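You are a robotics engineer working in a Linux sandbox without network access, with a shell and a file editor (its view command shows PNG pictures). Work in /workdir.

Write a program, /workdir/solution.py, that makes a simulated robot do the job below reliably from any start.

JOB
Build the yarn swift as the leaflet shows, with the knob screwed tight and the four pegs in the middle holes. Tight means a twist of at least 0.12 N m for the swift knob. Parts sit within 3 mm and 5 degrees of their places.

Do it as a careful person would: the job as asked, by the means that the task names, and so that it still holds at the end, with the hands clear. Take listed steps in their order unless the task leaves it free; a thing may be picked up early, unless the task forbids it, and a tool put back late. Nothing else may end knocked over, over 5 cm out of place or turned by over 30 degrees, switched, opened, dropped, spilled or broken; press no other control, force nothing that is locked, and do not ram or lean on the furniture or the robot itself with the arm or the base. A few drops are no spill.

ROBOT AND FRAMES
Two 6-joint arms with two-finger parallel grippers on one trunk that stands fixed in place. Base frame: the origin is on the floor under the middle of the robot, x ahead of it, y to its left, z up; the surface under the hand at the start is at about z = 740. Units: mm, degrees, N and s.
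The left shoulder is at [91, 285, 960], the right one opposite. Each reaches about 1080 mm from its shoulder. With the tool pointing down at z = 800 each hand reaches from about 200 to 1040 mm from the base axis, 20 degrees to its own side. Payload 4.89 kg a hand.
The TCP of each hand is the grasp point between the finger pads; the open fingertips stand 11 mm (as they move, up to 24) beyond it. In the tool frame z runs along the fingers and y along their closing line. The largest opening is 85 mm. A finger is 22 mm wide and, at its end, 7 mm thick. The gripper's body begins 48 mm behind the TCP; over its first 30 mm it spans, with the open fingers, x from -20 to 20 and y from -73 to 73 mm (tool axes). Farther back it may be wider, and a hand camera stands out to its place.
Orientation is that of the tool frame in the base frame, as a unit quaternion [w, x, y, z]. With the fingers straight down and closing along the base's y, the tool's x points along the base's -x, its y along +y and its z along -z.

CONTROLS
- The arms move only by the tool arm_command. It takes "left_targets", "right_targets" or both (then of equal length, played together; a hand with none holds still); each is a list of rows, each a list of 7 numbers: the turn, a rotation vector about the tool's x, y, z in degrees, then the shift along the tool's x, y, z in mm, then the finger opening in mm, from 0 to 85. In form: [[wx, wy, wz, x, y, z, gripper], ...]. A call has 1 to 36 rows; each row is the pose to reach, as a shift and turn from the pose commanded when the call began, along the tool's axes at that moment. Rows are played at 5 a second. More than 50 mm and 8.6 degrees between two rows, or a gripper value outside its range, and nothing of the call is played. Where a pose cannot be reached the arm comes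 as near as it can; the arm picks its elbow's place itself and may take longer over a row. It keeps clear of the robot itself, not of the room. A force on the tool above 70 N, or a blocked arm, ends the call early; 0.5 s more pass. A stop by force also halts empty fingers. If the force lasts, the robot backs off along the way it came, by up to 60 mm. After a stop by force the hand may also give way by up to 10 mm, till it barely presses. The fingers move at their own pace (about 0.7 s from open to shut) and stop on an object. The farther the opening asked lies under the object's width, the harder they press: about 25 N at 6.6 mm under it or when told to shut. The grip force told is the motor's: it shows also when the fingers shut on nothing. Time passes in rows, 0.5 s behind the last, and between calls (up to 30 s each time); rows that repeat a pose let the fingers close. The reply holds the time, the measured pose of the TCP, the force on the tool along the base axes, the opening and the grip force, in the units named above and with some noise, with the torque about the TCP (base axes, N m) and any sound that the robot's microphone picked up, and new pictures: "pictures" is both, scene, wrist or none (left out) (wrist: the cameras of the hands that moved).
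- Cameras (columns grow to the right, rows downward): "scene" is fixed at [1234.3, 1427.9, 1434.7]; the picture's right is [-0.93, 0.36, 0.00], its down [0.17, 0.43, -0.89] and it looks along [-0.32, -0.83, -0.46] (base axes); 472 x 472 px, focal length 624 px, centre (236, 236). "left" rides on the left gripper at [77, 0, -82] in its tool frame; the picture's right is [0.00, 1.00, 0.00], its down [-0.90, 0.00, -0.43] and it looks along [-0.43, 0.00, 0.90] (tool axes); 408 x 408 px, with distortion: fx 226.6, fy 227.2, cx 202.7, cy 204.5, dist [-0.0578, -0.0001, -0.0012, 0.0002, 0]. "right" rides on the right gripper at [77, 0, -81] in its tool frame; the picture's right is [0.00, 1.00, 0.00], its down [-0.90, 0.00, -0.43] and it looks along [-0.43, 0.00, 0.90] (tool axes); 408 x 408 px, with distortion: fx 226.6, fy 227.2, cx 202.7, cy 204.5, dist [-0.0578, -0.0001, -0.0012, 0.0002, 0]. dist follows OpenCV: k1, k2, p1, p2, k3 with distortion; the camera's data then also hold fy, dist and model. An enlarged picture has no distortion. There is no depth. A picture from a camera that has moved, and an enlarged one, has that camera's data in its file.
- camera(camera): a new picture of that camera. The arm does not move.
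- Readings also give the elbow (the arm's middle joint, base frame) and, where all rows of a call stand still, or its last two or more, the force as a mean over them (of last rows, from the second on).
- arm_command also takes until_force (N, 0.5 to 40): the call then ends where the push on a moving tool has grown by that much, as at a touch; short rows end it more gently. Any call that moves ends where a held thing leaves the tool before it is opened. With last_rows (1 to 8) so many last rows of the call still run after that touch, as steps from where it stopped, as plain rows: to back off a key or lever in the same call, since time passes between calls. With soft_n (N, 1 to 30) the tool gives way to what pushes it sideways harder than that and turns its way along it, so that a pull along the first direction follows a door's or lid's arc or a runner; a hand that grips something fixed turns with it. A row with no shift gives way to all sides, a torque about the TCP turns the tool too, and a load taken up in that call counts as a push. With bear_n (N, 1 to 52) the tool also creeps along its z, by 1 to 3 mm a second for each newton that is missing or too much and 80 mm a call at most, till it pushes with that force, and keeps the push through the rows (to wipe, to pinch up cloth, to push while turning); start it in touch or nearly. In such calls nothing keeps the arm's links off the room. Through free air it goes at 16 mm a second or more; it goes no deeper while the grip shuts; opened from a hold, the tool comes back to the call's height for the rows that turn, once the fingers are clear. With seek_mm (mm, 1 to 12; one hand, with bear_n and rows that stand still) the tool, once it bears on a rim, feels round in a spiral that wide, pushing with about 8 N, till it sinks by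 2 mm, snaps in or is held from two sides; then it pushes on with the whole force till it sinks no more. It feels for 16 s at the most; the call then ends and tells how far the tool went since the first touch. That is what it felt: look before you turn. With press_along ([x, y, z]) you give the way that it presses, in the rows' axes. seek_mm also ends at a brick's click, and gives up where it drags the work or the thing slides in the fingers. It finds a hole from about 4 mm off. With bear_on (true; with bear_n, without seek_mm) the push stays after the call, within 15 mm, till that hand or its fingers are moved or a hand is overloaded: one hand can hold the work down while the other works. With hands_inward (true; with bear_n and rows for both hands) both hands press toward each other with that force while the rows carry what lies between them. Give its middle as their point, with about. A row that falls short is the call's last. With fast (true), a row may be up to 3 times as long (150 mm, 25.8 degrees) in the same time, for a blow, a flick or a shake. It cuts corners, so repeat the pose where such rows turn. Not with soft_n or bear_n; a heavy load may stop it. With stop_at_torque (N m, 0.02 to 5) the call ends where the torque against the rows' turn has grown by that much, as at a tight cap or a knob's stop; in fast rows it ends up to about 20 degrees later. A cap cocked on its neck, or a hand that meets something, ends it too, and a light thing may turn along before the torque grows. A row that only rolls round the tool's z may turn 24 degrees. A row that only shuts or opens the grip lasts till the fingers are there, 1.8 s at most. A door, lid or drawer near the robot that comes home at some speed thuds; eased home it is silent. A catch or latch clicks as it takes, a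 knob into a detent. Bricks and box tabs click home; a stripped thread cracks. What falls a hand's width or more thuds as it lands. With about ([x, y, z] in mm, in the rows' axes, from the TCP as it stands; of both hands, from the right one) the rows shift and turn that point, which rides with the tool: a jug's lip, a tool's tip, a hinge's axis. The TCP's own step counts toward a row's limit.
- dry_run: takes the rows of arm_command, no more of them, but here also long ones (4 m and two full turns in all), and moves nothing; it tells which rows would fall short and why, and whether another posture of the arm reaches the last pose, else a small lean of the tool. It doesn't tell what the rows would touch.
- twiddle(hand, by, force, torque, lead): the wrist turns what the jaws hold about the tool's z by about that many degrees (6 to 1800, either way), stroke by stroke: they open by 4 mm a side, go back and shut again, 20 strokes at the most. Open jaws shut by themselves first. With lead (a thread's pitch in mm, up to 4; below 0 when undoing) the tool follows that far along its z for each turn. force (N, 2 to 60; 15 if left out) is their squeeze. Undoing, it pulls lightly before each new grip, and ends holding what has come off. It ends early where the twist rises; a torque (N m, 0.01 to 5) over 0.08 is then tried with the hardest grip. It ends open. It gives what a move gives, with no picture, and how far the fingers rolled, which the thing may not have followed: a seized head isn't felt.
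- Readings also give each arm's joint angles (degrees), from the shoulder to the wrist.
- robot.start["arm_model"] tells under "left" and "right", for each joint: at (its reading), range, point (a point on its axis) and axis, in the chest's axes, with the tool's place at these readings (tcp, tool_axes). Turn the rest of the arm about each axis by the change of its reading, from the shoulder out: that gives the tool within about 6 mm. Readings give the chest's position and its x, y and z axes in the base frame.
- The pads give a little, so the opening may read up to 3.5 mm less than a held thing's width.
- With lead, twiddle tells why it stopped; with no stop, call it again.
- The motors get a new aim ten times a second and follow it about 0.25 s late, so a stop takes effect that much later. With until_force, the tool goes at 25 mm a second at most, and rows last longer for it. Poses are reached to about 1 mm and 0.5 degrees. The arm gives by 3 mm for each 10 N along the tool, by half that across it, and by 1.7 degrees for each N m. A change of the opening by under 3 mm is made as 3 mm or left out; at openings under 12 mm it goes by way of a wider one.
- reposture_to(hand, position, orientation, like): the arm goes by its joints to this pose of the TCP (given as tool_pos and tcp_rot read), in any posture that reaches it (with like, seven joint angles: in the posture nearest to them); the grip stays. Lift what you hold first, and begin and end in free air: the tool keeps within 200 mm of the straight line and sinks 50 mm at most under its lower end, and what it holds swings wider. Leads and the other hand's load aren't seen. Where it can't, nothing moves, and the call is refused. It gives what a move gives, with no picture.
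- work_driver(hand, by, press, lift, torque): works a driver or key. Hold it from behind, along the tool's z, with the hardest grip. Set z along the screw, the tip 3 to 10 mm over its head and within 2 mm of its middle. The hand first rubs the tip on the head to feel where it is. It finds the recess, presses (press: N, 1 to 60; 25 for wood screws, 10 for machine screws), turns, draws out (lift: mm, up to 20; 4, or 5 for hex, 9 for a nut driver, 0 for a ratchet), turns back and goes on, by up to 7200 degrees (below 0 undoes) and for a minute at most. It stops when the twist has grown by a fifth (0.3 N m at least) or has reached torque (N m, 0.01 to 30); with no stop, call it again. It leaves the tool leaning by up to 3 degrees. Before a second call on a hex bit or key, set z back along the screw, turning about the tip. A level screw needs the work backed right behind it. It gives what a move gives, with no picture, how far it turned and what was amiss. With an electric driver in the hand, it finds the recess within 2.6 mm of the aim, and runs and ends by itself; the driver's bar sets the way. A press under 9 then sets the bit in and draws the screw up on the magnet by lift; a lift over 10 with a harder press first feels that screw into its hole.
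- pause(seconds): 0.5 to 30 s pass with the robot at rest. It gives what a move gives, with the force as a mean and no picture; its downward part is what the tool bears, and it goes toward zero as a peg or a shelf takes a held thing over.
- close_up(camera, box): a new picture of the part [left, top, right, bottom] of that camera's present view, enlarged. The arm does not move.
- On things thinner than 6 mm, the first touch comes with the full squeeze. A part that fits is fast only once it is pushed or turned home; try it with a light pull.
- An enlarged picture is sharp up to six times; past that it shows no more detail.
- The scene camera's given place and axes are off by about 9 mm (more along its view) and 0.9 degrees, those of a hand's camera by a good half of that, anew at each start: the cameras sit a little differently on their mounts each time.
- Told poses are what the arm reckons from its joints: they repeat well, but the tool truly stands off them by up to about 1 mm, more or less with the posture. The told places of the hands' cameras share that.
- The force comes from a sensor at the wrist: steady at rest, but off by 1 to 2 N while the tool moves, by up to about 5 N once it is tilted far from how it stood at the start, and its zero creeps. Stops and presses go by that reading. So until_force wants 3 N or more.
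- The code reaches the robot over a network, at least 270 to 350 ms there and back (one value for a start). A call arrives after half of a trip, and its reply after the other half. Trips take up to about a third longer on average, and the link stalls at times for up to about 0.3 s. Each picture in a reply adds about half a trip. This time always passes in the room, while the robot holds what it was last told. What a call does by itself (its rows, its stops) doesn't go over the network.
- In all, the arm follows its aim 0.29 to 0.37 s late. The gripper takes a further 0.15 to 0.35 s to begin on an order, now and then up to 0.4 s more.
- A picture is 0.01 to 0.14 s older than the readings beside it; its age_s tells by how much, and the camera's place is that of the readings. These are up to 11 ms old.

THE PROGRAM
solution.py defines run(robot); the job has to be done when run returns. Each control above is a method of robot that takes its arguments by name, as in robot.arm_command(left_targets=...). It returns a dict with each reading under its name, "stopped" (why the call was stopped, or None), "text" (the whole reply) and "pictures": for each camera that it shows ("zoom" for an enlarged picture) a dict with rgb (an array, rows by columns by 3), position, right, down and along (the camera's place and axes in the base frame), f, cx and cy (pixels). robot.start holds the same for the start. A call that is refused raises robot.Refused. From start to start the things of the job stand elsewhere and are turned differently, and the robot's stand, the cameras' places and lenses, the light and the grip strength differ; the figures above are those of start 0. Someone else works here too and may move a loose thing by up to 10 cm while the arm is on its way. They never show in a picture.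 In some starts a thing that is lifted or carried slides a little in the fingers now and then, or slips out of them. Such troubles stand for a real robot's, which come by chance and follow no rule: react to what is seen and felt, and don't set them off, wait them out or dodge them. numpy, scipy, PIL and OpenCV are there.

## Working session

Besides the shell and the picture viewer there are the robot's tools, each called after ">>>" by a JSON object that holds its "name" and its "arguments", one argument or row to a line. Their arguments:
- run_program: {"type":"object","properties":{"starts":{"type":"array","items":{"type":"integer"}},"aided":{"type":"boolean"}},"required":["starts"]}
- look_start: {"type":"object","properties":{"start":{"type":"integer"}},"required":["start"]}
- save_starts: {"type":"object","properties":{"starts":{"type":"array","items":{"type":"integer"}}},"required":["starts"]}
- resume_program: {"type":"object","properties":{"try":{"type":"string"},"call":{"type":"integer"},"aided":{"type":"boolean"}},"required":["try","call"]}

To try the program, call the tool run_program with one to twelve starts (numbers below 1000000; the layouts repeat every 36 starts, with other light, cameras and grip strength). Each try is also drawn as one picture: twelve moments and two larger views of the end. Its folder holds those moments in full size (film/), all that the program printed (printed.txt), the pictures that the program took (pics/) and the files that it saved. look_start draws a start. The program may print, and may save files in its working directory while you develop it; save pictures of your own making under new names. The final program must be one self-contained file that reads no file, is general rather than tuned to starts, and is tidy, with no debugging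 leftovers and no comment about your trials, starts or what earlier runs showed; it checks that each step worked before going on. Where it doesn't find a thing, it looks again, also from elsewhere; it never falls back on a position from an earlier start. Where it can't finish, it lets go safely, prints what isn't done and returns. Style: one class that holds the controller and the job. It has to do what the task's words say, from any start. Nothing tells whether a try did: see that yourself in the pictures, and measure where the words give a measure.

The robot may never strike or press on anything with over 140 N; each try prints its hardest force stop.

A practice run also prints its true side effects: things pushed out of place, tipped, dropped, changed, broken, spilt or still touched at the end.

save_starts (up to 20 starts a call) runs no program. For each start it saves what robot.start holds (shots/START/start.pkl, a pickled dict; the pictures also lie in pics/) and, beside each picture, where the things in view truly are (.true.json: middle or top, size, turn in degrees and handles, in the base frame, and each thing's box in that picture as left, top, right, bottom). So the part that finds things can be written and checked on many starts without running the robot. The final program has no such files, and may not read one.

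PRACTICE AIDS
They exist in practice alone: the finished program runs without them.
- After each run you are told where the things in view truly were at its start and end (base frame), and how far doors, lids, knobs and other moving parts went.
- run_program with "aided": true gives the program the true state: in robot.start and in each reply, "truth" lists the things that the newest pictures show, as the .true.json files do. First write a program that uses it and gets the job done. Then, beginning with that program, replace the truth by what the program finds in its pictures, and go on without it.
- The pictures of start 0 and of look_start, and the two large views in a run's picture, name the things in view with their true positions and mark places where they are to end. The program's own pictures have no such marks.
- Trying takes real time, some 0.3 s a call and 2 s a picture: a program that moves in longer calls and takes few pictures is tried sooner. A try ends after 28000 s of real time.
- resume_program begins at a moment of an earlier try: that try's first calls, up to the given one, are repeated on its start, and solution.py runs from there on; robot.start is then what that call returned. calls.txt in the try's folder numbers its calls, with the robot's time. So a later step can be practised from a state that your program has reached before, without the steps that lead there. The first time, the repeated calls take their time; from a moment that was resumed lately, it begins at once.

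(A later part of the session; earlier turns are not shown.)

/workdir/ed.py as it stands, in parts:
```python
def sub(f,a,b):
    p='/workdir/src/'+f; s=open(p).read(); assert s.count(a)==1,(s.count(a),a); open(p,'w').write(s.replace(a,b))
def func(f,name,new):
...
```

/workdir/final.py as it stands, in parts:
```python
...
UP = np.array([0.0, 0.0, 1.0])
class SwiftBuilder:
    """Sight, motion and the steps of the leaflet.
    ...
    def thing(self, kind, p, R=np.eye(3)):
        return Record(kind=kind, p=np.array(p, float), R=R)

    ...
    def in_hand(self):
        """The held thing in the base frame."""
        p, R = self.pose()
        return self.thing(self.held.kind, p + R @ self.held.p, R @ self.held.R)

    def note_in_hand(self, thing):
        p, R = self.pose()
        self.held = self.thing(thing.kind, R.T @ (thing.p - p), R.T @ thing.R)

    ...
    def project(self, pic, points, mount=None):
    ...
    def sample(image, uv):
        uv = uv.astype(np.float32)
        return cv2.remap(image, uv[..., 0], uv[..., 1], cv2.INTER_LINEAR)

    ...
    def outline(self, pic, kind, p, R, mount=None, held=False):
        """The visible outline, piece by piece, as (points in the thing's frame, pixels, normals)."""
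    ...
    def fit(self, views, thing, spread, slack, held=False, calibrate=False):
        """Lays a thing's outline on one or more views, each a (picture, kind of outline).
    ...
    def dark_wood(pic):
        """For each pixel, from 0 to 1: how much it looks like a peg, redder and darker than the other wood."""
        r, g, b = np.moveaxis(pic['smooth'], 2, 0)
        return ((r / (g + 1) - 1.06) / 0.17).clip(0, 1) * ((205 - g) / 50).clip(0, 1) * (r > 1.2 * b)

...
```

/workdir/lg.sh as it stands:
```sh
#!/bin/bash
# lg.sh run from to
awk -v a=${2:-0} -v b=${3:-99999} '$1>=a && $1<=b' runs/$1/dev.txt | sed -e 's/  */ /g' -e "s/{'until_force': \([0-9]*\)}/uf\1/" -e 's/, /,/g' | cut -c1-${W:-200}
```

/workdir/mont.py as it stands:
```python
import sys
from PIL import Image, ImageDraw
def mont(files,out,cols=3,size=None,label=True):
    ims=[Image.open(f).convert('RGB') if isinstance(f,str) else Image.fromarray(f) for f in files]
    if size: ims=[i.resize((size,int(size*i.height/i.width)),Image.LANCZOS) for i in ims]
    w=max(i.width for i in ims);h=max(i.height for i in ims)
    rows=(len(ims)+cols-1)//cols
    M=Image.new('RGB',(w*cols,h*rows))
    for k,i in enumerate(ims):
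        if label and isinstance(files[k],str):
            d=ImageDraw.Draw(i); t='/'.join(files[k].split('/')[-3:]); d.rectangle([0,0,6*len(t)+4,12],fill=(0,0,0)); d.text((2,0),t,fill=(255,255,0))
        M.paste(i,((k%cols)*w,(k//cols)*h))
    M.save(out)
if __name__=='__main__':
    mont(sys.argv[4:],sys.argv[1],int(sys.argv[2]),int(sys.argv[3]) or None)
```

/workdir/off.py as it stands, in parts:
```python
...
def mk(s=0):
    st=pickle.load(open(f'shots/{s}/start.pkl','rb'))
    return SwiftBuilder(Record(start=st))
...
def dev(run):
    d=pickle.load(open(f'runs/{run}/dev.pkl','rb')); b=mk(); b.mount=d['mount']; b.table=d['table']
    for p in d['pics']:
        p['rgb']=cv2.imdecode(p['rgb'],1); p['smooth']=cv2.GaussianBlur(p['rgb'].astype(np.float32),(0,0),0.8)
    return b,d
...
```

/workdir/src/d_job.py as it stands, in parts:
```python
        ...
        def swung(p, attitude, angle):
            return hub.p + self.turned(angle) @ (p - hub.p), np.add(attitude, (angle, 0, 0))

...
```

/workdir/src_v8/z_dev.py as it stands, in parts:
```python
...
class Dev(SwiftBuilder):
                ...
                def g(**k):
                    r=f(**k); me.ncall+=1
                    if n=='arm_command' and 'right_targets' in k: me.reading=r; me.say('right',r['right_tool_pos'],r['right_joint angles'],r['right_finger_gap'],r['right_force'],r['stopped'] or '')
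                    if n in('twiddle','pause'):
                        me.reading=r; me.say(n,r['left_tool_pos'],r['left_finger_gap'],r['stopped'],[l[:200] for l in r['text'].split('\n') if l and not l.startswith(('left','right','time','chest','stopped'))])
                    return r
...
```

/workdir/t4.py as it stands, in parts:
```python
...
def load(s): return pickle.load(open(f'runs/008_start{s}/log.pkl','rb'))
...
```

View /workdir/tmp/m.png

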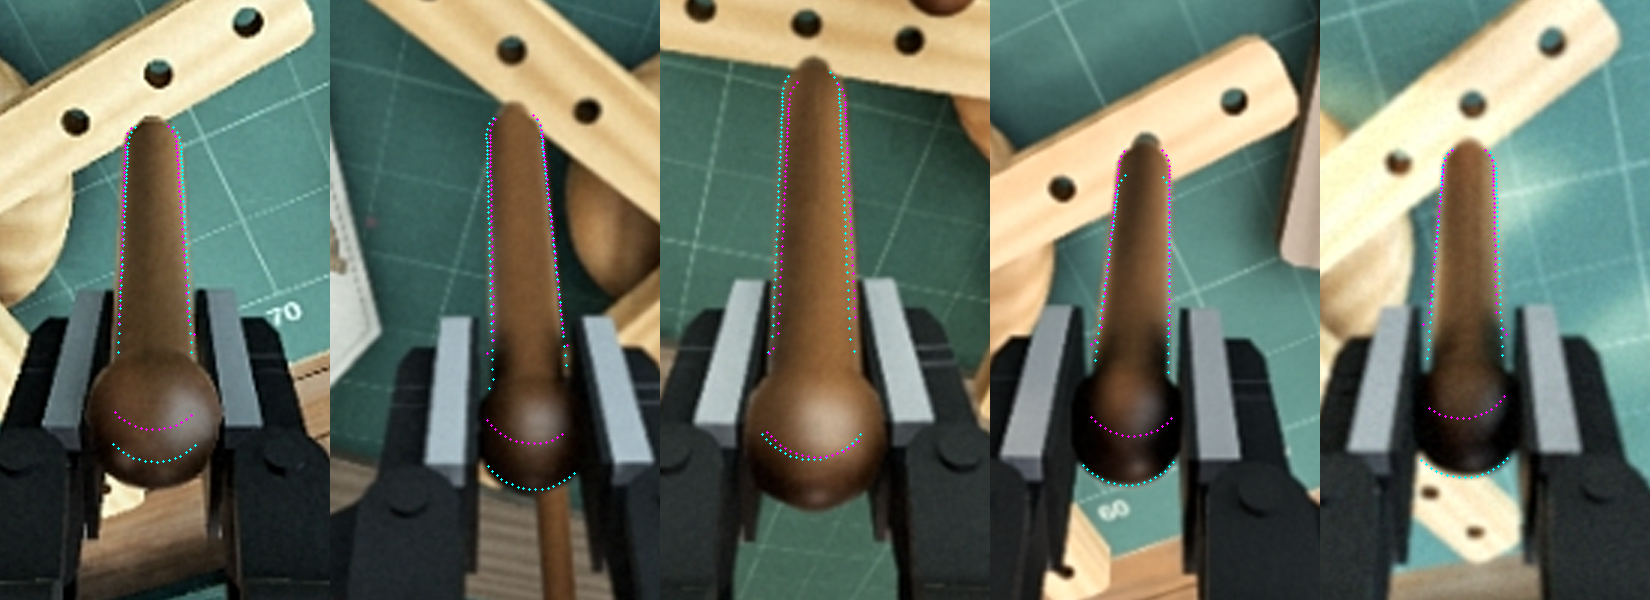

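>>> {"name": "resume_program", "arguments": {
  "try": "063_start197",
  "call": 229
}}

```text
start 197: the program ran to its end; ended at 722 s after 54 calls; force stops 0; side effects: none; picture: runs/065_start197/film.png
truly, at the start (base frame, mm): swift base middle [835.0, 410.0, 780.0], turned -104.0 degrees; nylon bush middle [493.0, 309.0, 767.0], turned -133.0 degrees; swift arm middle [1009.0, 655.0, 758.0], turned -49.0 degrees; swift arm middle [957.0, 610.0, 758.0], turned -49.0 degrees; brass collar middle [448.0, 260.0, 764.0], turned -133.0 degrees; swift peg middle [549.0, 267.0, 810.0], turned -133.0 degrees; swift peg middle [551.0, 202.0, 810.0], turned -133.0 degrees; swift peg middle [486.0, 199.0, 810.0], turned -133.0 degrees; swift peg middle [488.0, 135.0, 810.0], turned -133.0 degrees; swift knob middle [407.0, 216.0, 771.0], turned -133.0 degrees; swift peg board middle [491.0, 226.0, 750.0], turned -133.0 degrees
truly, at the end (base frame, mm): swift base middle [835.0, 409.0, 780.0], turned -106.0 degrees; nylon bush middle [835.0, 410.0, 779.0], turned -140.0 degrees; swift arm middle [835.0, 410.0, 795.0], turned -21.0 degrees; swift arm middle [835.0, 410.0, 795.0], turned -111.0 degrees; brass collar middle [835.0, 409.0, 808.0], turned -155.0 degrees; swift peg middle [961.0, 361.0, 854.0], turned 157.0 degrees; swift peg middle [883.0, 536.0, 854.0], turned -132.0 degrees; swift peg middle [787.0, 283.0, 853.0], turned -133.0 degrees; swift peg middle [709.0, 458.0, 854.0], turned -133.0 degrees; swift knob middle [835.0, 409.0, 825.0], turned 61.0 degrees; swift peg board middle [491.0, 226.0, 750.0], turned -133.0 degrees
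The swift is built.
```

```bash
cd /workdir; ls runs | tail -3; W=170 ./lg.sh 065_start197 630 675; grep -n "hover=20\|slid=" src/d_job.py; python3 unused.py; awk 'length>120' final.py
```

```text
063_start217
064_start197
065_start197
 632.4 cmd travel<aim_peg<fit_peg [783.9,286.8,959.3] [120. -0. -0.] g 18.2 F [-0.2,0.2,0.0] load [783.7 287.2 953.2] 
 632.4 check_peg 3 True 143 m0.78 [ 0.7 0.8 -14.5] [-0. 3. 0.]
 638.9 cmd travel<aim_peg<fit_peg [783.7,286.9,988.2] [120. 0. -0.] g 18.2 F [0.3,0.6,-0.2] load [784.2 288.1 967.5] 
 640.4 cmd travel<aim_peg<fit_peg [783.3,286.1,973.4] [120. -0. 3.] g 18.2 F [0.4,0.4,-0.2] load [784.4 286.4 952.7] 
 640.4 check_peg 4 True 143 m0.70 [-0.2 0.2 -5.4] [ 0.1 0.4 -0. ]
 640.4 fit#289 fit_built_arms [(4,'arm')] m0.82 n4 [835.3 408.1 786.3] d [ 1.1 -1.1 -0.4] [ 0. 0. -0.1]
 640.4 fit#290 fit_built_arms [(4,'arm')] m0.77 n5 [834.5 408.9 785.6] d [-0.5 0. -1.1] [0. 0. 0.2]
 640.4 fit#291 aim_peg [(4,'peg'),(5,'peg')] m0.64 n2 [784.2 286.6 955.2] d [-0. -0. 7.8] [-0.1 -1.9 -0. ]
 640.4 fit#292 aim_peg [(5,'arm')] m1.00 n3 [835.2 408.9 786.4] d [ 0.2 -0.7 -0.2] [ 0. 0. -0.1]
 648.2 cmd settle<lower_peg<insert_peg [792.0,297.3,964.6] [120. 0. 1.] g 18.2 F [0.4,0.4,-0.1] load [792.5 298.2 946.4] 
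 653.5 cmd lower_peg<insert_peg<fit_peg [792.1,297.3,928.1] [120. 0. 1.] g 18.2 F [0.3,0.3,1.4] uf4 TOUCH load [792.6 298.2 909.9] 
 655.8 cmd lower_peg<insert_peg<fit_peg [791.8,297.1,942.1] [120. 0. 1.] g 18.2 F [0.5,0.4,-0.2] load [794.2 294.6 935.2] 
 657.4 cmd settle<lower_peg<insert_peg [784.5,285.6,941.8] [120. -0. 2.] g 18.2 F [0.6,0.4,-0.3] load [787. 283.1 934.9] 
 662.2 cmd lower_peg<insert_peg<fit_peg [784.4,285.0,911.9] [120. -0. 2.] g 18.2 F [0.5,0.0,1.1] uf4 TOUCH load [786.9 282.5 905. ] 
 664.5 cmd set_fingers<release<fit_peg [784.5,285.3,911.8] [120. -0. 2.] g 33.3 F [0.3,0.8,0.2] 
 666.6 cmd release<fit_peg<build [784.6,285.5,961.5] [120. -0. 2.] g 33.3 F [0.4,0.4,-0.3] 
 666.6 fit#293 peg_stands [(7,'seated peg')] m0.93 n1 [787.1 283.9 908.1] d [ 0.3 1. -2. ] [-0.4 -0. 0. ]
 666.6 ===== peg 4 in a middle hole
 670.9 cmd travel<look_down<overviews [440.0,231.1,994.3] [116. 0. 25.] g 33.3 F [1.0,1.7,-0.4] 
 673.3 cmd set_fingers<look_down<overviews [440.0,231.0,994.4] [116. 0. 25.] g 85.1 F [1.1,1.6,-0.7] 
1133:        short = self.lower_peg(mouth - 16 * hole[1] * self.built[hole[0]].R[:, 0], yaw, hover=20)
1167:        self.insert_peg(hole, yaw, slid=again or np.linalg.norm(self.held.p - gripped) > 6)
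['SwiftBuilder', 'Dev'] ['run', 'run']
dups set()
undefined set()
stored only set()
dups set()
undefined {'thing', 'in_hand', 'pegs', 'posture', 'find_disc', 'attitude', 'best_pose', 'SIZE', 'bearing', 'axes', 'mount', 'fingertip', 'obstacles', 'gap', 'table', 'robot', 'base', 'held', 'lift', 'put_down', 'turned', 'move', '__dict__', 'pose', 'taken_at', 'reach_in', 'ncall'}
stored only {'shoulder'}
unused local __init__ {'Refused', 'start'}
```

```bash
cd /workdir; export OMP_NUM_THREADS=1 OPENBLAS_NUM_THREADS=1; cat > t86.py <<'E'
from off import *
def contrast(b,pic,peg):
    ray=peg.p-pic['position']; ray/=np.linalg.norm(ray)
    up=np.cross(ray,np.cross(peg.R[:,2],ray)); up/=np.linalg.norm(up); side=np.cross(up,ray)
    ways=np.array([up*np.cos(a)+side*np.sin(a) for a in np.linspace(-.6,.6,7)])
    i,o=(b.sample(pic['smooth'],b.project(pic,peg.p+r*ways)[None])[0] for r in (8.3,10.7))
    return (o-i).mean(1).mean(), np.linalg.norm(o-i,axis=1).mean()
for run,i in (('036_start50',105),('040_start75',108),('052_start122',95),('061_start162',85),('063_start197',81),('065_start197',3)):
    b,d=dev(run); p=d['pics'][i]
    fs=[f for f in d['fits'] if f['views'][0][0]==i and f['who']=='trial']; g=fs[0]['thing']; b.mount=fs[0]['mount']
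    row=[]
    for s in range(-14,15,2):
        f=b.fit([(p,'peg')],b.thing('peg',g.p-s*UP,g.R),(0.5,0.3,2,2,2,0),0,held=True); row.append('%d:%d/%d,%d'%(-(f.p-g.p)[2],f.worth,*contrast(b,p,f)))
    print(run,' '.join(row))
E
python3 t86.py; W=150 ./lg.sh 036_start50 715 760 | head -20;  W=150 ./lg.sh 052_start122 640 690 | head -20
```

```text
036_start50 -14:26/-39,68 -10:33/-16,35 -10:30/-15,34 -8:32/-13,26 -5:47/138,242 -5:53/138,241 -2:36/-24,42 0:45/-20,39 2:46/-20,35 3:43/-19,34 4:55/-17,30 7:61/-6,12 7:53/-5,9 11:30/7,20 14:38/12,22
040_start75 -13:26/1,12 -12:37/3,13 -9:32/4,14 -7:35/6,13 -6:34/6,13 -3:37/16,41 0:57/53,94 0:61/53,94 3:62/-16,29 3:63/-17,31 8:69/-35,61 8:84/-35,62 8:87/-35,62 12:49/-14,26 15:47/3,24
052_start122 -14:42/0,3 -12:35/0,4 -8:42/48,93 -8:45/48,93 -4:33/-20,38 -3:28/-26,47 -3:36/-28,51 0:42/-40,71 0:47/-40,71 0:48/-40,71 5:31/-10,19 6:25/-7,15 10:23/11,26 10:22/11,26 14:27/12,21
061_start162 -12:36/26,85 -12:31/27,86 -9:24/18,40 -7:29/-5,47 -6:26/-15,41 -2:28/17,32 0:38/108,193 0:41/108,193 0:45/108,193 4:32/5,12 5:32/5,13 10:44/-25,45 11:45/-26,46 12:48/-27,49 13:37/-27,48
063_start197 -15:35/-46,96 -11:36/-15,97 -11:37/-16,96 -6:28/24,47 -6:25/25,49 -3:26/-18,62 0:46/186,324 0:42/186,324 0:42/187,325 4:40/13,24 7:51/-15,27 8:49/-15,28 10:51/-22,39 12:50/-21,38 13:50/-21,37
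065_start197 -15:31/-45,94 -11:32/-13,101 -11:32/-15,97 -6:29/23,47 -6:30/23,46 -3:23/-17,61 0:39/183,318 0:40/183,318 0:42/183,318 4:32/15,27 8:42/-15,27 8:43/-16,29 9:42/-17,31 12:35/-21,38 14:29/-20,36
 715.9 cmd set_fingers<fetch_peg<fit_peg [519.8,153.0,992.8] [111. 0. 25.] g 38.4 F [-0.7,2.2,-0.1] 
 718.3 cmd travel<fetch_peg<fit_peg [594.0,96.6,915.8] [110. 0. -0.] g 38.4 F [-0.5,1.2,0.6] 
 718.3 fit#338 fetch_peg [(104,'seated peg')] m0.78 n1 [586.8 108.7 865.9] d [-6.8 11.9 0.4] [-3.4 -0.8 0. ]
 721.2 cmd settle<take<take [587.1,108.6,916.0] [110. 0. -0.] g 38.4 F [-0.1,1.3,0.3] 
 724.7 cmd take<take<fetch_peg [586.5,108.7,871.9] [110. 0. 0.] g 38.4 F [-0.4,0.3,1.1] uf5 
 727.0 cmd set_fingers<take<take [586.5,108.7,871.8] [110. 0. 0.] g 18.0 F [-0.2,0.4,0.9] 
 730.1 cmd fetch_peg<fit_peg<build [586.3,108.6,896.2] [110. -0. -0.] g 18.0 F [0.2,0.4,-0.2] uf10 load [586.4 108.5 890.3] 
 731.3 cmd travel<aim_peg<fit_peg [586.2,108.8,926.0] [110. 0. 0.] g 18.0 F [0.2,0.5,0.6] load [586.2 108.7 920.1] 
 734.0 cmd travel<aim_peg<fit_peg [736.7,185.4,957.5] [110. -0. -3.] g 18.0 F [0.1,0.7,0.3] load [736.7 185.6 951.6] 
 734.0 check_peg 105 True 41 m0.83 [ 0. 0. -6.9] [0.5 1.5 0. ]
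 734.0 fit#380 fit_built_arms [(105,'arm')] m0.71 n1 [826.6 285.4 785.7] d [ 1.4 -4.5 0.1] [ 0. 0. -3.3]
 734.0 fit#381 fit_built_arms [(105,'arm')] m0.81 n4 [824. 281.5 784.1] d [ 0.2 -1. -1.4] [ 0. 0. -0.2]
 734.0 fit#382 aim_peg [(105,'peg'),(106,'peg')] m0.53 n1 [736.7 185.5 949.1] d [-0. -0. 4.4] [-0. -0.9 -0. ]
 734.0 fit#383 aim_peg [(106,'arm')] m1.00 n3 [824.1 281.4 785.3] d [ 0.1 0.2 -0.3] [0. 0. 0.1]
 738.5 cmd settle<fit_peg<build [738.9,177.0,937.3] [110. 0. -3.] g 18.0 F [-0.5,1.0,0.6] load [738.8 177. 928.9] 
 742.9 cmd fit_peg<build<run [738.7,177.0,911.7] [110. 0. -3.] g 18.0 F [0.4,0.8,2.4] uf4 TOUCH load [738.6 177. 903.3] 
 745.0 cmd set_fingers<release<fit_peg [738.7,177.1,910.5] [110. 0. -3.] g 33.6 F [0.3,1.0,0.6] 
 747.2 cmd release<fit_peg<build [738.9,177.1,960.6] [110. 0. -3.] g 33.6 F [0.2,0.6,0.5] 
 747.2 fit#384 peg_stands [(108,'seated peg')] m0.29 n0 [739.5 169.6 906.1] d [ 0.8 -7.3 -3. ] [-1.8 0.4 0. ]
 747.2 !!!!! RuntimeError('the peg does not stand in its hole')
 642.4 cmd take<take<fetch_peg [630.3,133.8,872.1] [120. -0. -8.] g 38.4 F [0.5,0.8,1.2] uf5 
 644.4 cmd set_fingers<take<take [630.3,133.8,872.1] [120. -0. -8.] g 18.8 F [0.7,1.0,1.2] 
 647.4 cmd fetch_peg<fit_peg<build [630.1,133.6,896.3] [120. -0. -8.] g 18.8 F [0.4,0.3,0.8] uf10 load [629.7 134.4 890.5] 
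 652.4 cmd travel<aim_peg<fit_peg [630.0,133.7,956.3] [120. 0. -8.] g 18.8 F [0.6,0.2,1.1] load [629.6 134.4 950.5] 
 653.8 cmd travel<aim_peg<fit_peg [596.1,150.1,956.4] [120. -0. -8.] g 18.8 F [0.4,-0.2,1.8] load [595.7 150.9 950.6] 
 656.8 cmd travel<aim_peg<fit_peg [879.9,211.8,957.3] [ 60. -0. -10.] g 18.8 F [0.3,0.8,1.0] load [880.4 212.7 951.5] 
 658.6 cmd travel<aim_peg<fit_peg [928.1,198.0,957.9] [ 60. 0. -10.] g 18.8 F [-0.1,0.7,1.6] load [928.6 199. 952.1] 
 658.6 check_peg 95 True 41 m0.82 [-0.9 -0.2 8.7] [-0.3 -2.5 -0. ]
 658.6 fit#422 fit_built_arms [(95,'arm')] m1.00 n4 [824.1 282.4 785.6] d [-0.5 -0.6 -0.5] [0. 0. 0.2]
 658.6 fit#423 fit_built_arms [(95,'arm')] m1.00 n4 [824. 282.2 785.8] d [-0.3 0.6 -0.4] [0. 0. 0.1]
 658.6 fit#424 aim_peg [(95,'peg'),(96,'peg')] m0.63 n2 [927.7 198.8 960.9] d [ 0. -0. 0.1] [0.3 0.6 0. ]
 658.6 fit#425 aim_peg [(96,'arm')] m1.00 n3 [823.9 282.2 785.9] d [-0. 0.3 -0.3] [ 0. 0. -0.]
 663.4 cmd settle<lower_peg<insert_peg [927.8,194.9,931.6] [ 60. -0. -12.] g 18.8 F [0.0,0.2,1.8] load [927.4 195.6 934.6] 
 668.4 cmd lower_peg<insert_peg<fit_peg [927.5,194.9,899.9] [ 60. -0. -12.] g 18.8 F [0.1,0.9,3.5] uf4 TOUCH load [927.1 195.6 902.9] 
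 670.5 cmd set_fingers<release<fit_peg [928.2,194.4,899.4] [ 60. -0. -12.] g 33.1 F [-0.1,1.0,1.7] 
 672.7 cmd release<fit_peg<build [928.0,194.7,948.9] [ 60. -0. -12.] g 33.1 F [0.4,0.3,2.0] 
 672.7 fit#426 peg_stands [(98,'seated peg')] m0.98 n1 [928.1 194.2 907.3] d [ 0.5 -1.5 -2.3] [0.1 1.1 0. ]
 672.7 ===== peg 2 in a middle hole
 675.1 cmd travel<look_down<overviews [927.5,195.2,979.0] [ 60. -0. -12.] g 33.1 F [0.5,0.6,1.8] 
 679.1 cmd travel<look_down<overviews [601.3,186.5,994.0] [117. 0. 25.] g 33.1 F [-0.3,-0.4,0.0] 
```

```bash
cd /workdir; export OMP_NUM_THREADS=1 OPENBLAS_NUM_THREADS=1; cp final.py tmp/final_old.py; python3 - <<'E'
from ed import *
func('d_job.py','check_peg','''
    def check_peg(self, pic):
        """Measures how the peg hangs in the fingers, for it may have slid or swung. False if it is not made out."""
        brown, light = self.dark_wood(pic), pic['smooth'].mean(2)

        def trial(peg, slide=0, roll=0, pitch=0):
            turn = Rotation.from_euler('xy', [roll, pitch], degrees=True).as_matrix()
            guess = self.thing('peg', peg.p - slide * UP, peg.R @ turn)
            return self.fit([(pic, 'peg')], guess, (0.5, 0.3, 2, 2, 2, 0), 0, held=True)

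        def along(image, peg, station, steps):
            """The image at steps along the peg's axis, as the camera sees that, from a station on it."""
            point = peg.p + station * peg.R[:, 2]
            ray = point - pic['position']
            way = np.cross(ray, np.cross(peg.R[:, 2], ray))
            return self.sample(image, self.project(pic, point + np.outer(steps, way / np.linalg.norm(way)))[None])[0]

        def crown(peg):
            """Near 1 where the dark ball ends as the fit has it; under 0 at the edge of its sheen."""
            return np.tanh(along(light, peg, 0, (8.3, 10.7)) @ (-1, 1) / 40)

        def merit(peg):
            """A fit counts for less where the picture shows more peg beyond its tip."""
            return peg.worth * (1 + 0.35 * crown(peg)) * (1 - 0.5 * along(brown, peg, -self.TIP, (-7, -9, -11)).mean())

        peg = trial(self.in_hand())
        for change, span in (('roll', 24), ('slide', 14), ('pitch', 30)) * 2:
            if peg.match < 0.8 or change == 'slide' and crown(peg) < 0:
                peg = max((trial(peg, **{change: by}) for by in range(-span, span + 1, 2)), key=merit)
        sure = peg.match > 0.55 and peg.worth > 30
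        if sure:
            self.note_in_hand(peg)
        return sure
''')
E
./mk.sh; cat > t87.py <<'E'
from off import *
import glob,sys
old={}; exec(open('tmp/final_old.py').read(),old)
runs=[l.strip() for l in open('tmp/runs.txt')][int(sys.argv[1])::2]; n=0
for r in runs:
    try: b,d=dev(r)
    except Exception as e: continue
    L=open('runs/'+r+'/dev.txt').read().split('\n'); out=[]; fresh=False
    for l in L:
        if 'take<take<' in l: fresh=True
        if 'check_peg' in l and fresh:
            fresh=False; pid=int(l.split()[2]); pic=d['pics'][pid]
            f=[f for f in d['fits'] if f['who']=='trial' and f['views'][0][0]==pid][0]; g=f['thing']; b.mount=f['mount']
            res=[]
            for fn in (old['SwiftBuilder'].check_peg,SwiftBuilder.check_peg):
                got=[]; b.in_hand=lambda:g; b.note_in_hand=got.append; fn(b,pic)
                res.append((round((got[0].p-g.p)[2]),round(np.linalg.norm(Rotation.from_matrix(g.R.T@got[0].R).as_rotvec(degrees=True)[:2]))) if got else None)
            n+=1
            if None in res or abs(res[0][0])>2 or abs(res[1][0])>2 or abs(res[0][1]-res[1][1])>2: print(r,pid,res,flush=True)
print(n)
E
grep -l check_peg runs/*/dev.txt | cut -d/ -f2 > tmp/runs.txt; (python3 t87.py 0 > tmp/a0.txt 2>&1 & python3 t87.py 1 > tmp/a1.txt 2>&1; wait); cat tmp/a0.txt tmp/a1.txt
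```

```text
2232 final.py
036_start50 105 [(-7, 2), (6, 1)]
040_start76 131 [(-1, 1), (-5, 2)]
052_start115 84 [(3, 2), (3, 2)]
052_start117 129 [(4, 4), (0, 6)]
063_start197 81 [(-14, 3), (-1, 1)]
161
036_start42 172 [(-1, 1), (-4, 2)]
040_start53 80 [(-3, 1), (-3, 1)]
040_start75 108 [(-9, 2), (1, 1)]
052_start122 95 [(0, 2), (9, 3)]
061_start162 82 [(-1, 0), (-2, 5)]
065_start197 3 [(-15, 3), (-1, 1)]
155
```

```bash
cd /workdir; export OMP_NUM_THREADS=1 OPENBLAS_NUM_THREADS=1; cat > t85.py <<'E'
from off import *
ims=[]
for run,i in (('040_start76',131),('036_start42',172),('061_start162',82),('052_start117',129),('036_start50',105)):
    b,d=dev(run); p=d['pics'][i]
    fs=[f for f in d['fits'] if f['views'][0][0]==i and f['who']=='trial']; g=fs[0]['thing']; b.mount=fs[0]['mount']
    got=[]; b.in_hand=lambda:g; b.note_in_hand=got.append; b.check_peg(p); print(got[0].match)
    im=cv2.resize(p['rgb'],None,fx=3,fy=3,interpolation=cv2.INTER_CUBIC)
    for t,c in ((g,(0,255,255)),(got[0],(255,0,255))):
        for _,uv,_ in b.outline(p,'peg',t.p,t.R,held=True):
            for q in ((uv+.5)*3-.5).round().astype(int): cv2.circle(im,tuple(map(int,q)),1,c,-1)
    ims.append(im[350:1000,450:780])
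cv2.imwrite('tmp/m.png',np.hstack(ims)[...,::-1])
E
python3 t85.py
```

```text
0.8688524590163934
0.7540983606557377
0.6862745098039216
0.9838709677419355
0.7578947368421053
```

View /workdir/tmp/m.png

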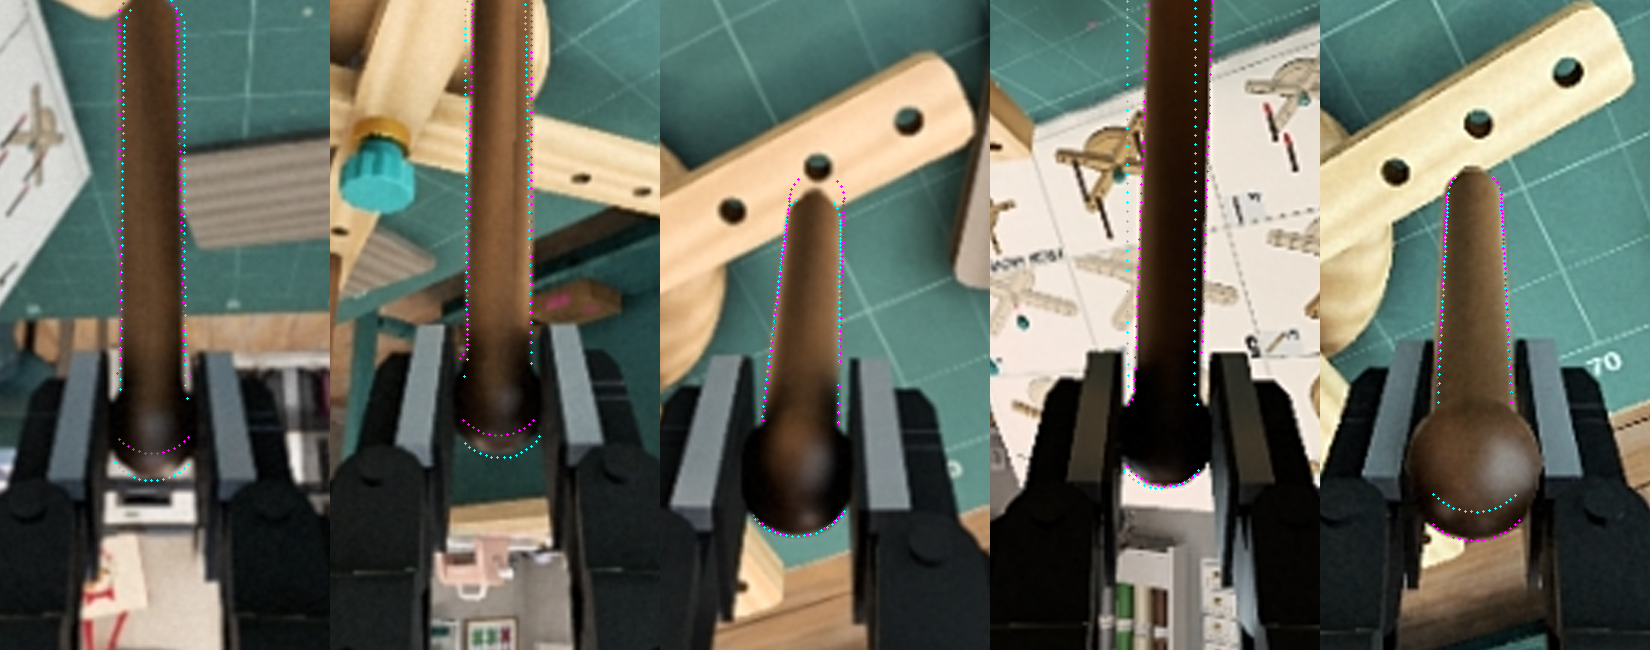

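```bash
cd /workdir; export OMP_NUM_THREADS=1 OPENBLAS_NUM_THREADS=1; cat > t88.py <<'E'
from off import *
import sys
runs=[l.strip() for l in open('tmp/runs.txt')]; C=[]
for r in runs:
    try: d=pickle.load(open(f'runs/{r}/dev.pkl','rb'))
    except Exception: continue
    last=''
    for l in open('runs/'+r+'/dev.txt'):
        if 'take<take<' in l: last=l
        if 'check_peg' in l:
            pid=int(l.split()[2]); f=[f for f in d['fits'] if f['who']=='trial' and f['views'][0][0]==pid][0]
            if last: C.append((r,pid,d['pics'][pid],f['thing'],f['mount'],d['table']))
            last=''
pickle.dump(C,open('tmp/C.pkl','wb')); print(len(C))
E
python3 t88.py; cat > t89.py <<'E'
from off import *
import sys,re
src=open('final.py').read()
V={'cur':src,
 'tip':src.replace("(1 - 0.5 * along(brown, peg, -self.TIP, (-7, -9, -11)).mean())","(1 - 0.5 * abs(along(brown, peg, -self.TIP, (2, 0, -7, -9, -11)) - (1, 1, 0, 0, 0)).sum() / 2.5)")}
V['tip2']=V['tip'].replace("(8.3, 10.7)) @ (-1, 1) / 40","(8.3, 10.7)) @ (-1, 1) / 70")
V['old']=open('tmp/final_old.py').read()
K={}
for k,s in V.items(): K[k]={}; exec(s,K[k])
b=mk()
for r,pid,pic,g,mount,table in pickle.load(open('tmp/C.pkl','rb'))[int(sys.argv[1])::2]:
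    pic['rgb']=cv2.imdecode(pic['rgb'],1); pic['smooth']=cv2.GaussianBlur(pic['rgb'].astype(np.float32),(0,0),0.8); b.mount=mount; b.table=table
    res={}
    for k in V:
        got=[]; b.in_hand=lambda:g; b.note_in_hand=got.append; K[k]['SwiftBuilder'].check_peg(b,pic)
        res[k]=(round((got[0].p-g.p)[2]),round(Rotation.from_matrix(g.R.T@got[0].R).as_rotvec(degrees=True)[1])) if got else (99,99)
    if max(max(map(abs,v)) for v in res.values())>2: print(r,pid,'lean%d'%np.degrees(np.arccos(-pic['pose'][1][2,2])),res,flush=True)
E
(python3 t89.py 0 > tmp/a0.txt 2>&1 & python3 t89.py 1 > tmp/a1.txt 2>&1; wait); cat tmp/a0.txt tmp/a1.txt | sort | tr -d "'"
```

```text
316
036_start42 172 lean39 {cur: (-4, 1), tip: (-4, 1), tip2: (-1, 0), old: (-1, 0)}
036_start50 105 lean2 {cur: (6, -1), tip: (6, -1), tip2: (6, -1), old: (-7, 1)}
040_start53 80 lean7 {cur: (-3, 0), tip: (-3, 0), tip2: (-3, 0), old: (-3, 0)}
040_start75 108 lean7 {cur: (1, 1), tip: (1, 1), tip2: (1, 1), old: (-9, 2)}
040_start76 131 lean40 {cur: (-5, 1), tip: (-5, 1), tip2: (-5, 1), old: (-1, 0)}
041_start12 72 lean0 {cur: (0, 3), tip: (0, 3), tip2: (0, 3), old: (0, 3)}
047_start84 71 lean0 {cur: (-1, 4), tip: (-1, 4), tip2: (-1, 4), old: (-1, 4)}
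052_start115 84 lean0 {cur: (3, 0), tip: (3, 0), tip2: (3, 0), old: (3, 0)}
052_start117 129 lean50 {cur: (0, 5), tip: (11, -1), tip2: (11, -1), old: (4, 3)}
052_start122 95 lean10 {cur: (9, -3), tip: (9, -3), tip2: (9, -3), old: (0, 2)}
061_start159 81 lean8 {cur: (-1, -4), tip: (-1, -5), tip2: (-1, -5), old: (-1, -4)}
061_start162 82 lean0 {cur: (-2, -5), tip: (-2, -5), tip2: (-2, -5), old: (-1, 0)}
063_start192 72 lean0 {cur: (0, 4), tip: (0, 4), tip2: (0, 4), old: (0, 4)}
063_start197 72 lean0 {cur: (-2, -5), tip: (-2, 0), tip2: (-2, 0), old: (-2, -5)}
063_start197 81 lean0 {cur: (-1, 1), tip: (-1, 1), tip2: (-1, 1), old: (-14, 3)}
065_start197 3 lean0 {cur: (-1, 0), tip: (-1, 0), tip2: (-1, 0), old: (-15, 3)}
```

```bash
cd /workdir; python3 - <<'E'
from ed import *
sub('d_job.py',"@ (-1, 1) / 40)","@ (-1, 1) / 70)")
sub('d_job.py',"gripped) > 6)","gripped) > 3.5)")
E
cp -r src src_v9; ./mk.sh "dict(faults={'peg':2}, seed=2, p=0.5)"; awk 'length>120' final.py
```

```text
2232 final.py
```

>>> {"name": "run_program", "arguments": {
  "starts": [197,218,219,220,221,222,223,224]
}}

```text
start 197: the program ran to its end; ended at 909 s after 366 calls; force stops 0; side effects: none; picture: runs/066_start197/film.png
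truly, at the start (base frame, mm): swift base middle [835.0, 410.0, 780.0], turned -104.0 degrees; nylon bush middle [493.0, 309.0, 767.0], turned -133.0 degrees; swift arm middle [1009.0, 655.0, 758.0], turned -49.0 degrees; swift arm middle [957.0, 610.0, 758.0], turned -49.0 degrees; brass collar middle [448.0, 260.0, 764.0], turned -133.0 degrees; swift peg middle [549.0, 267.0, 810.0], turned -133.0 degrees; swift peg middle [551.0, 202.0, 810.0], turned -133.0 degrees; swift peg middle [486.0, 199.0, 810.0], turned -133.0 degrees; swift peg middle [488.0, 135.0, 810.0], turned -133.0 degrees; swift knob middle [407.0, 216.0, 771.0], turned -133.0 degrees; swift peg board middle [491.0, 226.0, 750.0], turned -133.0 degrees
truly, at the end (base frame, mm): swift base middle [835.0, 408.0, 780.0], turned -118.0 degrees; nylon bush middle [834.0, 408.0, 779.0], turned -152.0 degrees; swift arm middle [835.0, 409.0, 795.0], turned -29.0 degrees; swift arm middle [835.0, 409.0, 795.0], turned -119.0 degrees; swift peg middle [953.0, 343.0, 853.0], turned 158.0 degrees; swift peg middle [900.0, 527.0, 853.0], turned -132.0 degrees; swift peg middle [769.0, 290.0, 854.0], turned 48.0 degrees; swift peg middle [717.0, 474.0, 854.0], turned -132.0 degrees; swift knob middle [835.0, 408.0, 825.0], turned 63.0 degrees; swift peg board middle [491.0, 226.0, 750.0], turned -133.0 degrees
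knob screwed tight: the fingers missed the knob
peg 3 in a middle hole: the peg has left the fingers
The swift is built.

start 218: the program ran to its end; ended at 988 s after 403 calls; force stops 0; side effects: none; picture: runs/066_start218/film.png
truly, at the start (base frame, mm): swift base middle [868.0, 371.0, 780.0], turned -169.0 degrees; nylon bush middle [577.0, 217.0, 767.0], turned -137.0 degrees; swift arm middle [1060.0, 554.0, 758.0], turned -61.0 degrees; swift arm middle [1000.0, 522.0, 758.0], turned -61.0 degrees; brass collar middle [529.0, 172.0, 764.0], turned -137.0 degrees; swift peg middle [630.0, 171.0, 810.0], turned -137.0 degrees; swift peg middle [628.0, 107.0, 810.0], turned -137.0 degrees; swift peg middle [564.0, 108.0, 810.0], turned -137.0 degrees; swift peg middle [561.0, 44.0, 810.0], turned -137.0 degrees; swift knob middle [486.0, 131.0, 771.0], turned -137.0 degrees; swift peg board middle [570.0, 135.0, 750.0], turned -137.0 degrees
truly, at the end (base frame, mm): swift base middle [868.0, 371.0, 780.0], turned -170.0 degrees; nylon bush middle [869.0, 371.0, 779.0], turned -149.0 degrees; swift arm middle [868.0, 371.0, 795.0], turned -56.0 degrees; swift arm middle [868.0, 371.0, 795.0], turned 34.0 degrees; brass collar middle [868.0, 371.0, 808.0], turned -101.0 degrees; swift peg middle [980.0, 447.0, 854.0], turned -96.0 degrees; swift peg middle [944.0, 259.0, 853.0], turned 136.0 degrees; swift peg middle [793.0, 483.0, 853.0], turned -136.0 degrees; swift peg middle [757.0, 296.0, 854.0], turned -135.0 degrees; swift knob middle [868.0, 371.0, 825.0], turned 112.0 degrees; swift peg board middle [570.0, 135.0, 750.0], turned -137.0 degrees
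peg 1 in a middle hole: the peg has left the fingers
peg 1 in a middle hole: the peg has left the fingers
The swift is built.

start 219: the program ran to its end; ended at 978 s after 385 calls; force stops 0; side effects: none; picture: runs/066_start219/film.png
truly, at the start (base frame, mm): swift base middle [840.0, 234.0, 780.0], turned -113.0 degrees; nylon bush middle [623.0, 170.0, 767.0], turned -148.0 degrees; swift arm middle [1113.0, 487.0, 758.0], turned -53.0 degrees; swift arm middle [1059.0, 446.0, 758.0], turned -53.0 degrees; brass collar middle [567.0, 135.0, 764.0], turned -148.0 degrees; swift peg middle [666.0, 115.0, 810.0], turned -148.0 degrees; swift peg middle [651.0, 52.0, 810.0], turned -148.0 degrees; swift peg middle [588.0, 65.0, 810.0], turned -148.0 degrees; swift peg middle [573.0, 3.0, 810.0], turned -148.0 degrees; swift knob middle [516.0, 103.0, 771.0], turned -148.0 degrees; swift peg board middle [599.0, 90.0, 750.0], turned -148.0 degrees
truly, at the end (base frame, mm): swift base middle [843.0, 235.0, 780.0], turned -122.0 degrees; nylon bush middle [842.0, 235.0, 779.0], turned -151.0 degrees; swift arm middle [843.0, 235.0, 795.0], turned -76.0 degrees; swift arm middle [843.0, 234.0, 795.0], turned 13.0 degrees; brass collar middle [843.0, 235.0, 808.0], turned -115.0 degrees; swift peg middle [974.0, 265.0, 853.0], turned 160.0 degrees; swift peg middle [875.0, 103.0, 853.0], turned -150.0 degrees; swift peg middle [811.0, 366.0, 853.0], turned -142.0 degrees; swift peg middle [711.0, 203.0, 854.0], turned -52.0 degrees; swift knob middle [843.0, 235.0, 825.0], turned 85.0 degrees; swift peg board middle [599.0, 90.0, 750.0], turned -148.0 degrees
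upper arm crosswise: the upper arm does not go down the spindle
peg 1 in a middle hole: the peg has left the fingers
peg 4 in a middle hole: the peg has left the fingers
The swift is built.

start 220: the program ran to its end; ended at 930 s after 396 calls; force stops 0; side effects: none; picture: runs/066_start220/film.png
truly, at the start (base frame, mm): swift base middle [833.0, 256.0, 780.0], turned -124.0 degrees; nylon bush middle [581.0, 199.0, 767.0], turned -145.0 degrees; swift arm middle [1109.0, 540.0, 758.0], turned -36.0 degrees; swift arm middle [1069.0, 485.0, 758.0], turned -36.0 degrees; brass collar middle [527.0, 161.0, 764.0], turned -145.0 degrees; swift peg middle [627.0, 146.0, 810.0], turned -145.0 degrees; swift peg middle [616.0, 82.0, 810.0], turned -145.0 degrees; swift peg middle [552.0, 92.0, 810.0], turned -145.0 degrees; swift peg middle [541.0, 29.0, 810.0], turned -145.0 degrees; swift knob middle [478.0, 126.0, 771.0], turned -145.0 degrees; swift peg board middle [562.0, 118.0, 750.0], turned -145.0 degrees
truly, at the end (base frame, mm): swift base middle [833.0, 256.0, 780.0], turned -133.0 degrees; nylon bush middle [833.0, 257.0, 779.0], turned -147.0 degrees; swift arm middle [833.0, 256.0, 795.0], turned -39.0 degrees; swift arm middle [833.0, 256.0, 795.0], turned -129.0 degrees; brass collar middle [833.0, 256.0, 808.0], turned -173.0 degrees; swift peg middle [728.0, 341.0, 853.0], turned 159.0 degrees; swift peg middle [937.0, 171.0, 854.0], turned -163.0 degrees; swift peg middle [918.0, 360.0, 854.0], turned -141.0 degrees; swift peg middle [747.0, 152.0, 853.0], turned -143.0 degrees; swift knob middle [833.0, 256.0, 825.0], turned 128.0 degrees; swift peg board middle [562.0, 118.0, 750.0], turned -145.0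 degrees
peg 1 in a middle hole: the peg has left the fingers
peg 1 in a middle hole: the peg has left the fingers
The swift is built.

start 221: the program ran to its end; ended at 1019 s after 438 calls; force stops 0; side effects: none; picture: runs/066_start221/film.png
truly, at the start (base frame, mm): swift base middle [909.0, 347.0, 780.0], turned -142.0 degrees; nylon bush middle [613.0, 223.0, 767.0], turned -137.0 degrees; swift arm middle [1095.0, 545.0, 758.0], turned -42.0 degrees; swift arm middle [1049.0, 495.0, 758.0], turned -42.0 degrees; brass collar middle [565.0, 178.0, 764.0], turned -137.0 degrees; swift peg middle [666.0, 177.0, 810.0], turned -137.0 degrees; swift peg middle [663.0, 113.0, 810.0], turned -137.0 degrees; swift peg middle [599.0, 114.0, 810.0], turned -137.0 degrees; swift peg middle [596.0, 50.0, 810.0], turned -137.0 degrees; swift knob middle [521.0, 137.0, 771.0], turned -137.0 degrees; swift peg board middle [605.0, 141.0, 750.0], turned -137.0 degrees
truly, at the end (base frame, mm): swift base middle [909.0, 347.0, 780.0], turned -154.0 degrees; nylon bush middle [909.0, 346.0, 779.0], turned -154.0 degrees; swift arm middle [909.0, 347.0, 795.0], turned -22.0 degrees; swift arm middle [909.0, 347.0, 795.0], turned -112.0 degrees; brass collar middle [909.0, 347.0, 808.0], turned -108.0 degrees; swift peg middle [1034.0, 295.0, 853.0], turned 84.0 degrees; swift peg middle [960.0, 472.0, 854.0], turned 151.0 degrees; swift peg middle [858.0, 222.0, 853.0], turned -138.0 degrees; swift peg middle [784.0, 399.0, 854.0], turned -136.0 degrees; swift knob middle [909.0, 347.0, 825.0], turned 42.0 degrees; swift peg board middle [605.0, 141.0, 750.0], turned -137.0 degrees
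collar on the spindle: the fingers missed the collar
peg 1 in a middle hole: the peg has left the fingers
peg 2 in a middle hole: the peg has left the fingers
The swift is built.

start 222: the program ran to its end; ended at 1126 s after 446 calls; force stops 0; side effects: none; picture: runs/066_start222/film.png
truly, at the start (base frame, mm): swift base middle [899.0, 272.0, 780.0], turned -104.0 degrees; nylon bush middle [557.0, 155.0, 767.0], turned -131.0 degrees; swift arm middle [1074.0, 489.0, 758.0], turned -54.0 degrees; swift arm middle [1018.0, 449.0, 758.0], turned -54.0 degrees; brass collar middle [514.0, 106.0, 764.0], turned -131.0 degrees; swift peg middle [615.0, 115.0, 810.0], turned -131.0 degrees; swift peg middle [618.0, 50.0, 810.0], turned -131.0 degrees; swift peg middle [554.0, 45.0, 810.0], turned -131.0 degrees; swift peg middle [557.0, -19.0, 810.0], turned -131.0 degrees; swift knob middle [474.0, 61.0, 771.0], turned -131.0 degrees; swift peg board middle [558.0, 73.0, 750.0], turned -131.0 degrees
truly, at the end (base frame, mm): swift base middle [913.0, 305.0, 780.0], turned -117.0 degrees; swift arm middle [913.0, 306.0, 795.0], turned 65.0 degrees; swift arm middle [913.0, 305.0, 795.0], turned -25.0 degrees; brass collar middle [913.0, 305.0, 808.0], turned -159.0 degrees; swift peg middle [1036.0, 249.0, 853.0], turned 122.0 degrees; swift peg middle [970.0, 428.0, 853.0], turned 159.0 degrees; swift peg middle [856.0, 183.0, 853.0], turned -131.0 degrees; swift peg middle [791.0, 362.0, 854.0], turned -132.0 degrees; swift knob middle [913.0, 305.0, 825.0], turned 128.0 degrees; swift peg board middle [558.0, 73.0, 750.0], turned -131.0 degrees
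peg 1 in a middle hole: the peg has left the fingers
peg 1 in a middle hole: the peg has left the fingers
The swift is built.

start 223: the program ran to its end; ended at 2920 s after 838 calls; force stops 0; side effects: swift peg3 on the floor; picture: runs/066_start223/film.png
truly, at the start (base frame, mm): swift base middle [830.0, 288.0, 780.0], turned -133.0 degrees; nylon bush middle [653.0, 166.0, 767.0], turned -168.0 degrees; swift arm middle [1059.0, 493.0, 758.0], turned -54.0 degrees; swift arm middle [1004.0, 453.0, 758.0], turned -54.0 degrees; brass collar middle [589.0, 153.0, 764.0], turned -168.0 degrees; swift peg middle [675.0, 99.0, 810.0], turned -168.0 degrees; swift peg middle [639.0, 46.0, 810.0], turned -168.0 degrees; swift peg middle [585.0, 80.0, 810.0], turned -168.0 degrees; swift peg middle [549.0, 27.0, 810.0], turned -168.0 degrees; swift knob middle [530.0, 140.0, 771.0], turned -168.0 degrees; swift peg board middle [604.0, 100.0, 750.0], turned -168.0 degrees
truly, at the end (base frame, mm): swift base middle [829.0, 288.0, 780.0], turned -135.0 degrees; nylon bush middle [830.0, 289.0, 779.0], turned -179.0 degrees; swift arm middle [830.0, 288.0, 795.0], turned -55.0 degrees; swift arm middle [830.0, 288.0, 795.0], turned 35.0 degrees; brass collar middle [830.0, 288.0, 808.0], turned -135.0 degrees; swift peg middle [940.0, 366.0, 853.0], turned 155.0 degrees; swift peg middle [752.0, 398.0, 854.0], turned 101.0 degrees; swift peg middle [550.0, 416.0, 9.0], turned -107.0 degrees; swift knob middle [829.0, 288.0, 825.0], turned 106.0 degrees; swift peg board middle [604.0, 100.0, 750.0], turned -168.0 degrees
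collar on the spindle: the collar has left the fingers
collar on the spindle: the collar is no longer where it was
peg 3 in a middle hole: the peg has left the fingers
peg 3 in a middle hole: the peg has left the fingers
peg 4 in a middle hole: the peg has left the fingers
peg 4 in a middle hole: no peg is left in the board
peg 4 in a middle hole: no peg is left in the board
peg 4 in a middle hole: no peg is left in the board
peg 4 in a middle hole: no peg is left in the board
peg 4 in a middle hole: no peg is left in the board
peg 4 in a middle hole: no peg is left in the board
peg 4 in a middle hole: no peg is left in the board
not done: peg 4 in a middle hole

start 224: the program ran to its end; ended at 2286 s after 801 calls; force stops 0; side effects: swift peg2 on the floor; picture: runs/066_start224/film.png
truly, at the start (base frame, mm): swift base middle [821.0, 339.0, 780.0], turned -116.0 degrees; nylon bush middle [539.0, 280.0, 767.0], turned -146.0 degrees; swift arm middle [1055.0, 600.0, 758.0], turned -57.0 degrees; swift arm middle [998.0, 564.0, 758.0], turned -57.0 degrees; brass collar middle [485.0, 243.0, 764.0], turned -146.0 degrees; swift peg middle [584.0, 226.0, 810.0], turned -146.0 degrees; swift peg middle [571.0, 163.0, 810.0], turned -146.0 degrees; swift peg middle [508.0, 174.0, 810.0], turned -146.0 degrees; swift peg middle [495.0, 111.0, 810.0], turned -146.0 degrees; swift knob middle [435.0, 210.0, 771.0], turned -146.0 degrees; swift peg board middle [519.0, 200.0, 750.0], turned -146.0 degrees
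truly, at the end (base frame, mm): swift base middle [821.0, 339.0, 780.0], turned -129.0 degrees; nylon bush middle [821.0, 338.0, 779.0], turned -154.0 degrees; swift arm middle [821.0, 339.0, 795.0], turned -72.0 degrees; swift arm middle [821.0, 339.0, 795.0], turned 18.0 degrees; brass collar middle [821.0, 339.0, 808.0], turned 161.0 degrees; swift peg middle [950.0, 380.0, 853.0], turned 165.0 degrees; swift peg middle [863.0, 210.0, 853.0], turned -135.0 degrees; swift peg middle [553.0, 627.0, 9.0], turned -147.0 degrees; swift peg middle [780.0, 467.0, 854.0], turned -146.0 degrees; swift knob middle [821.0, 339.0, 825.0], turned 92.0 degrees; swift peg board middle [519.0, 200.0, 750.0], turned -146.0 degrees
peg 2 in a middle hole: the peg has left the fingers
peg 3 in a middle hole: the peg has left the fingers
peg 4 in a middle hole: no peg is left in the board
peg 4 in a middle hole: no peg is left in the board
peg 4 in a middle hole: no peg is left in the board
peg 4 in a middle hole: no peg is left in the board
peg 4 in a middle hole: no peg is left in the board
peg 4 in a middle hole: no peg is left in the board
peg 4 in a middle hole: no peg is left in the board
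peg 4 in a middle hole: no peg is left in the board
not done: peg 4 in a middle hole
```

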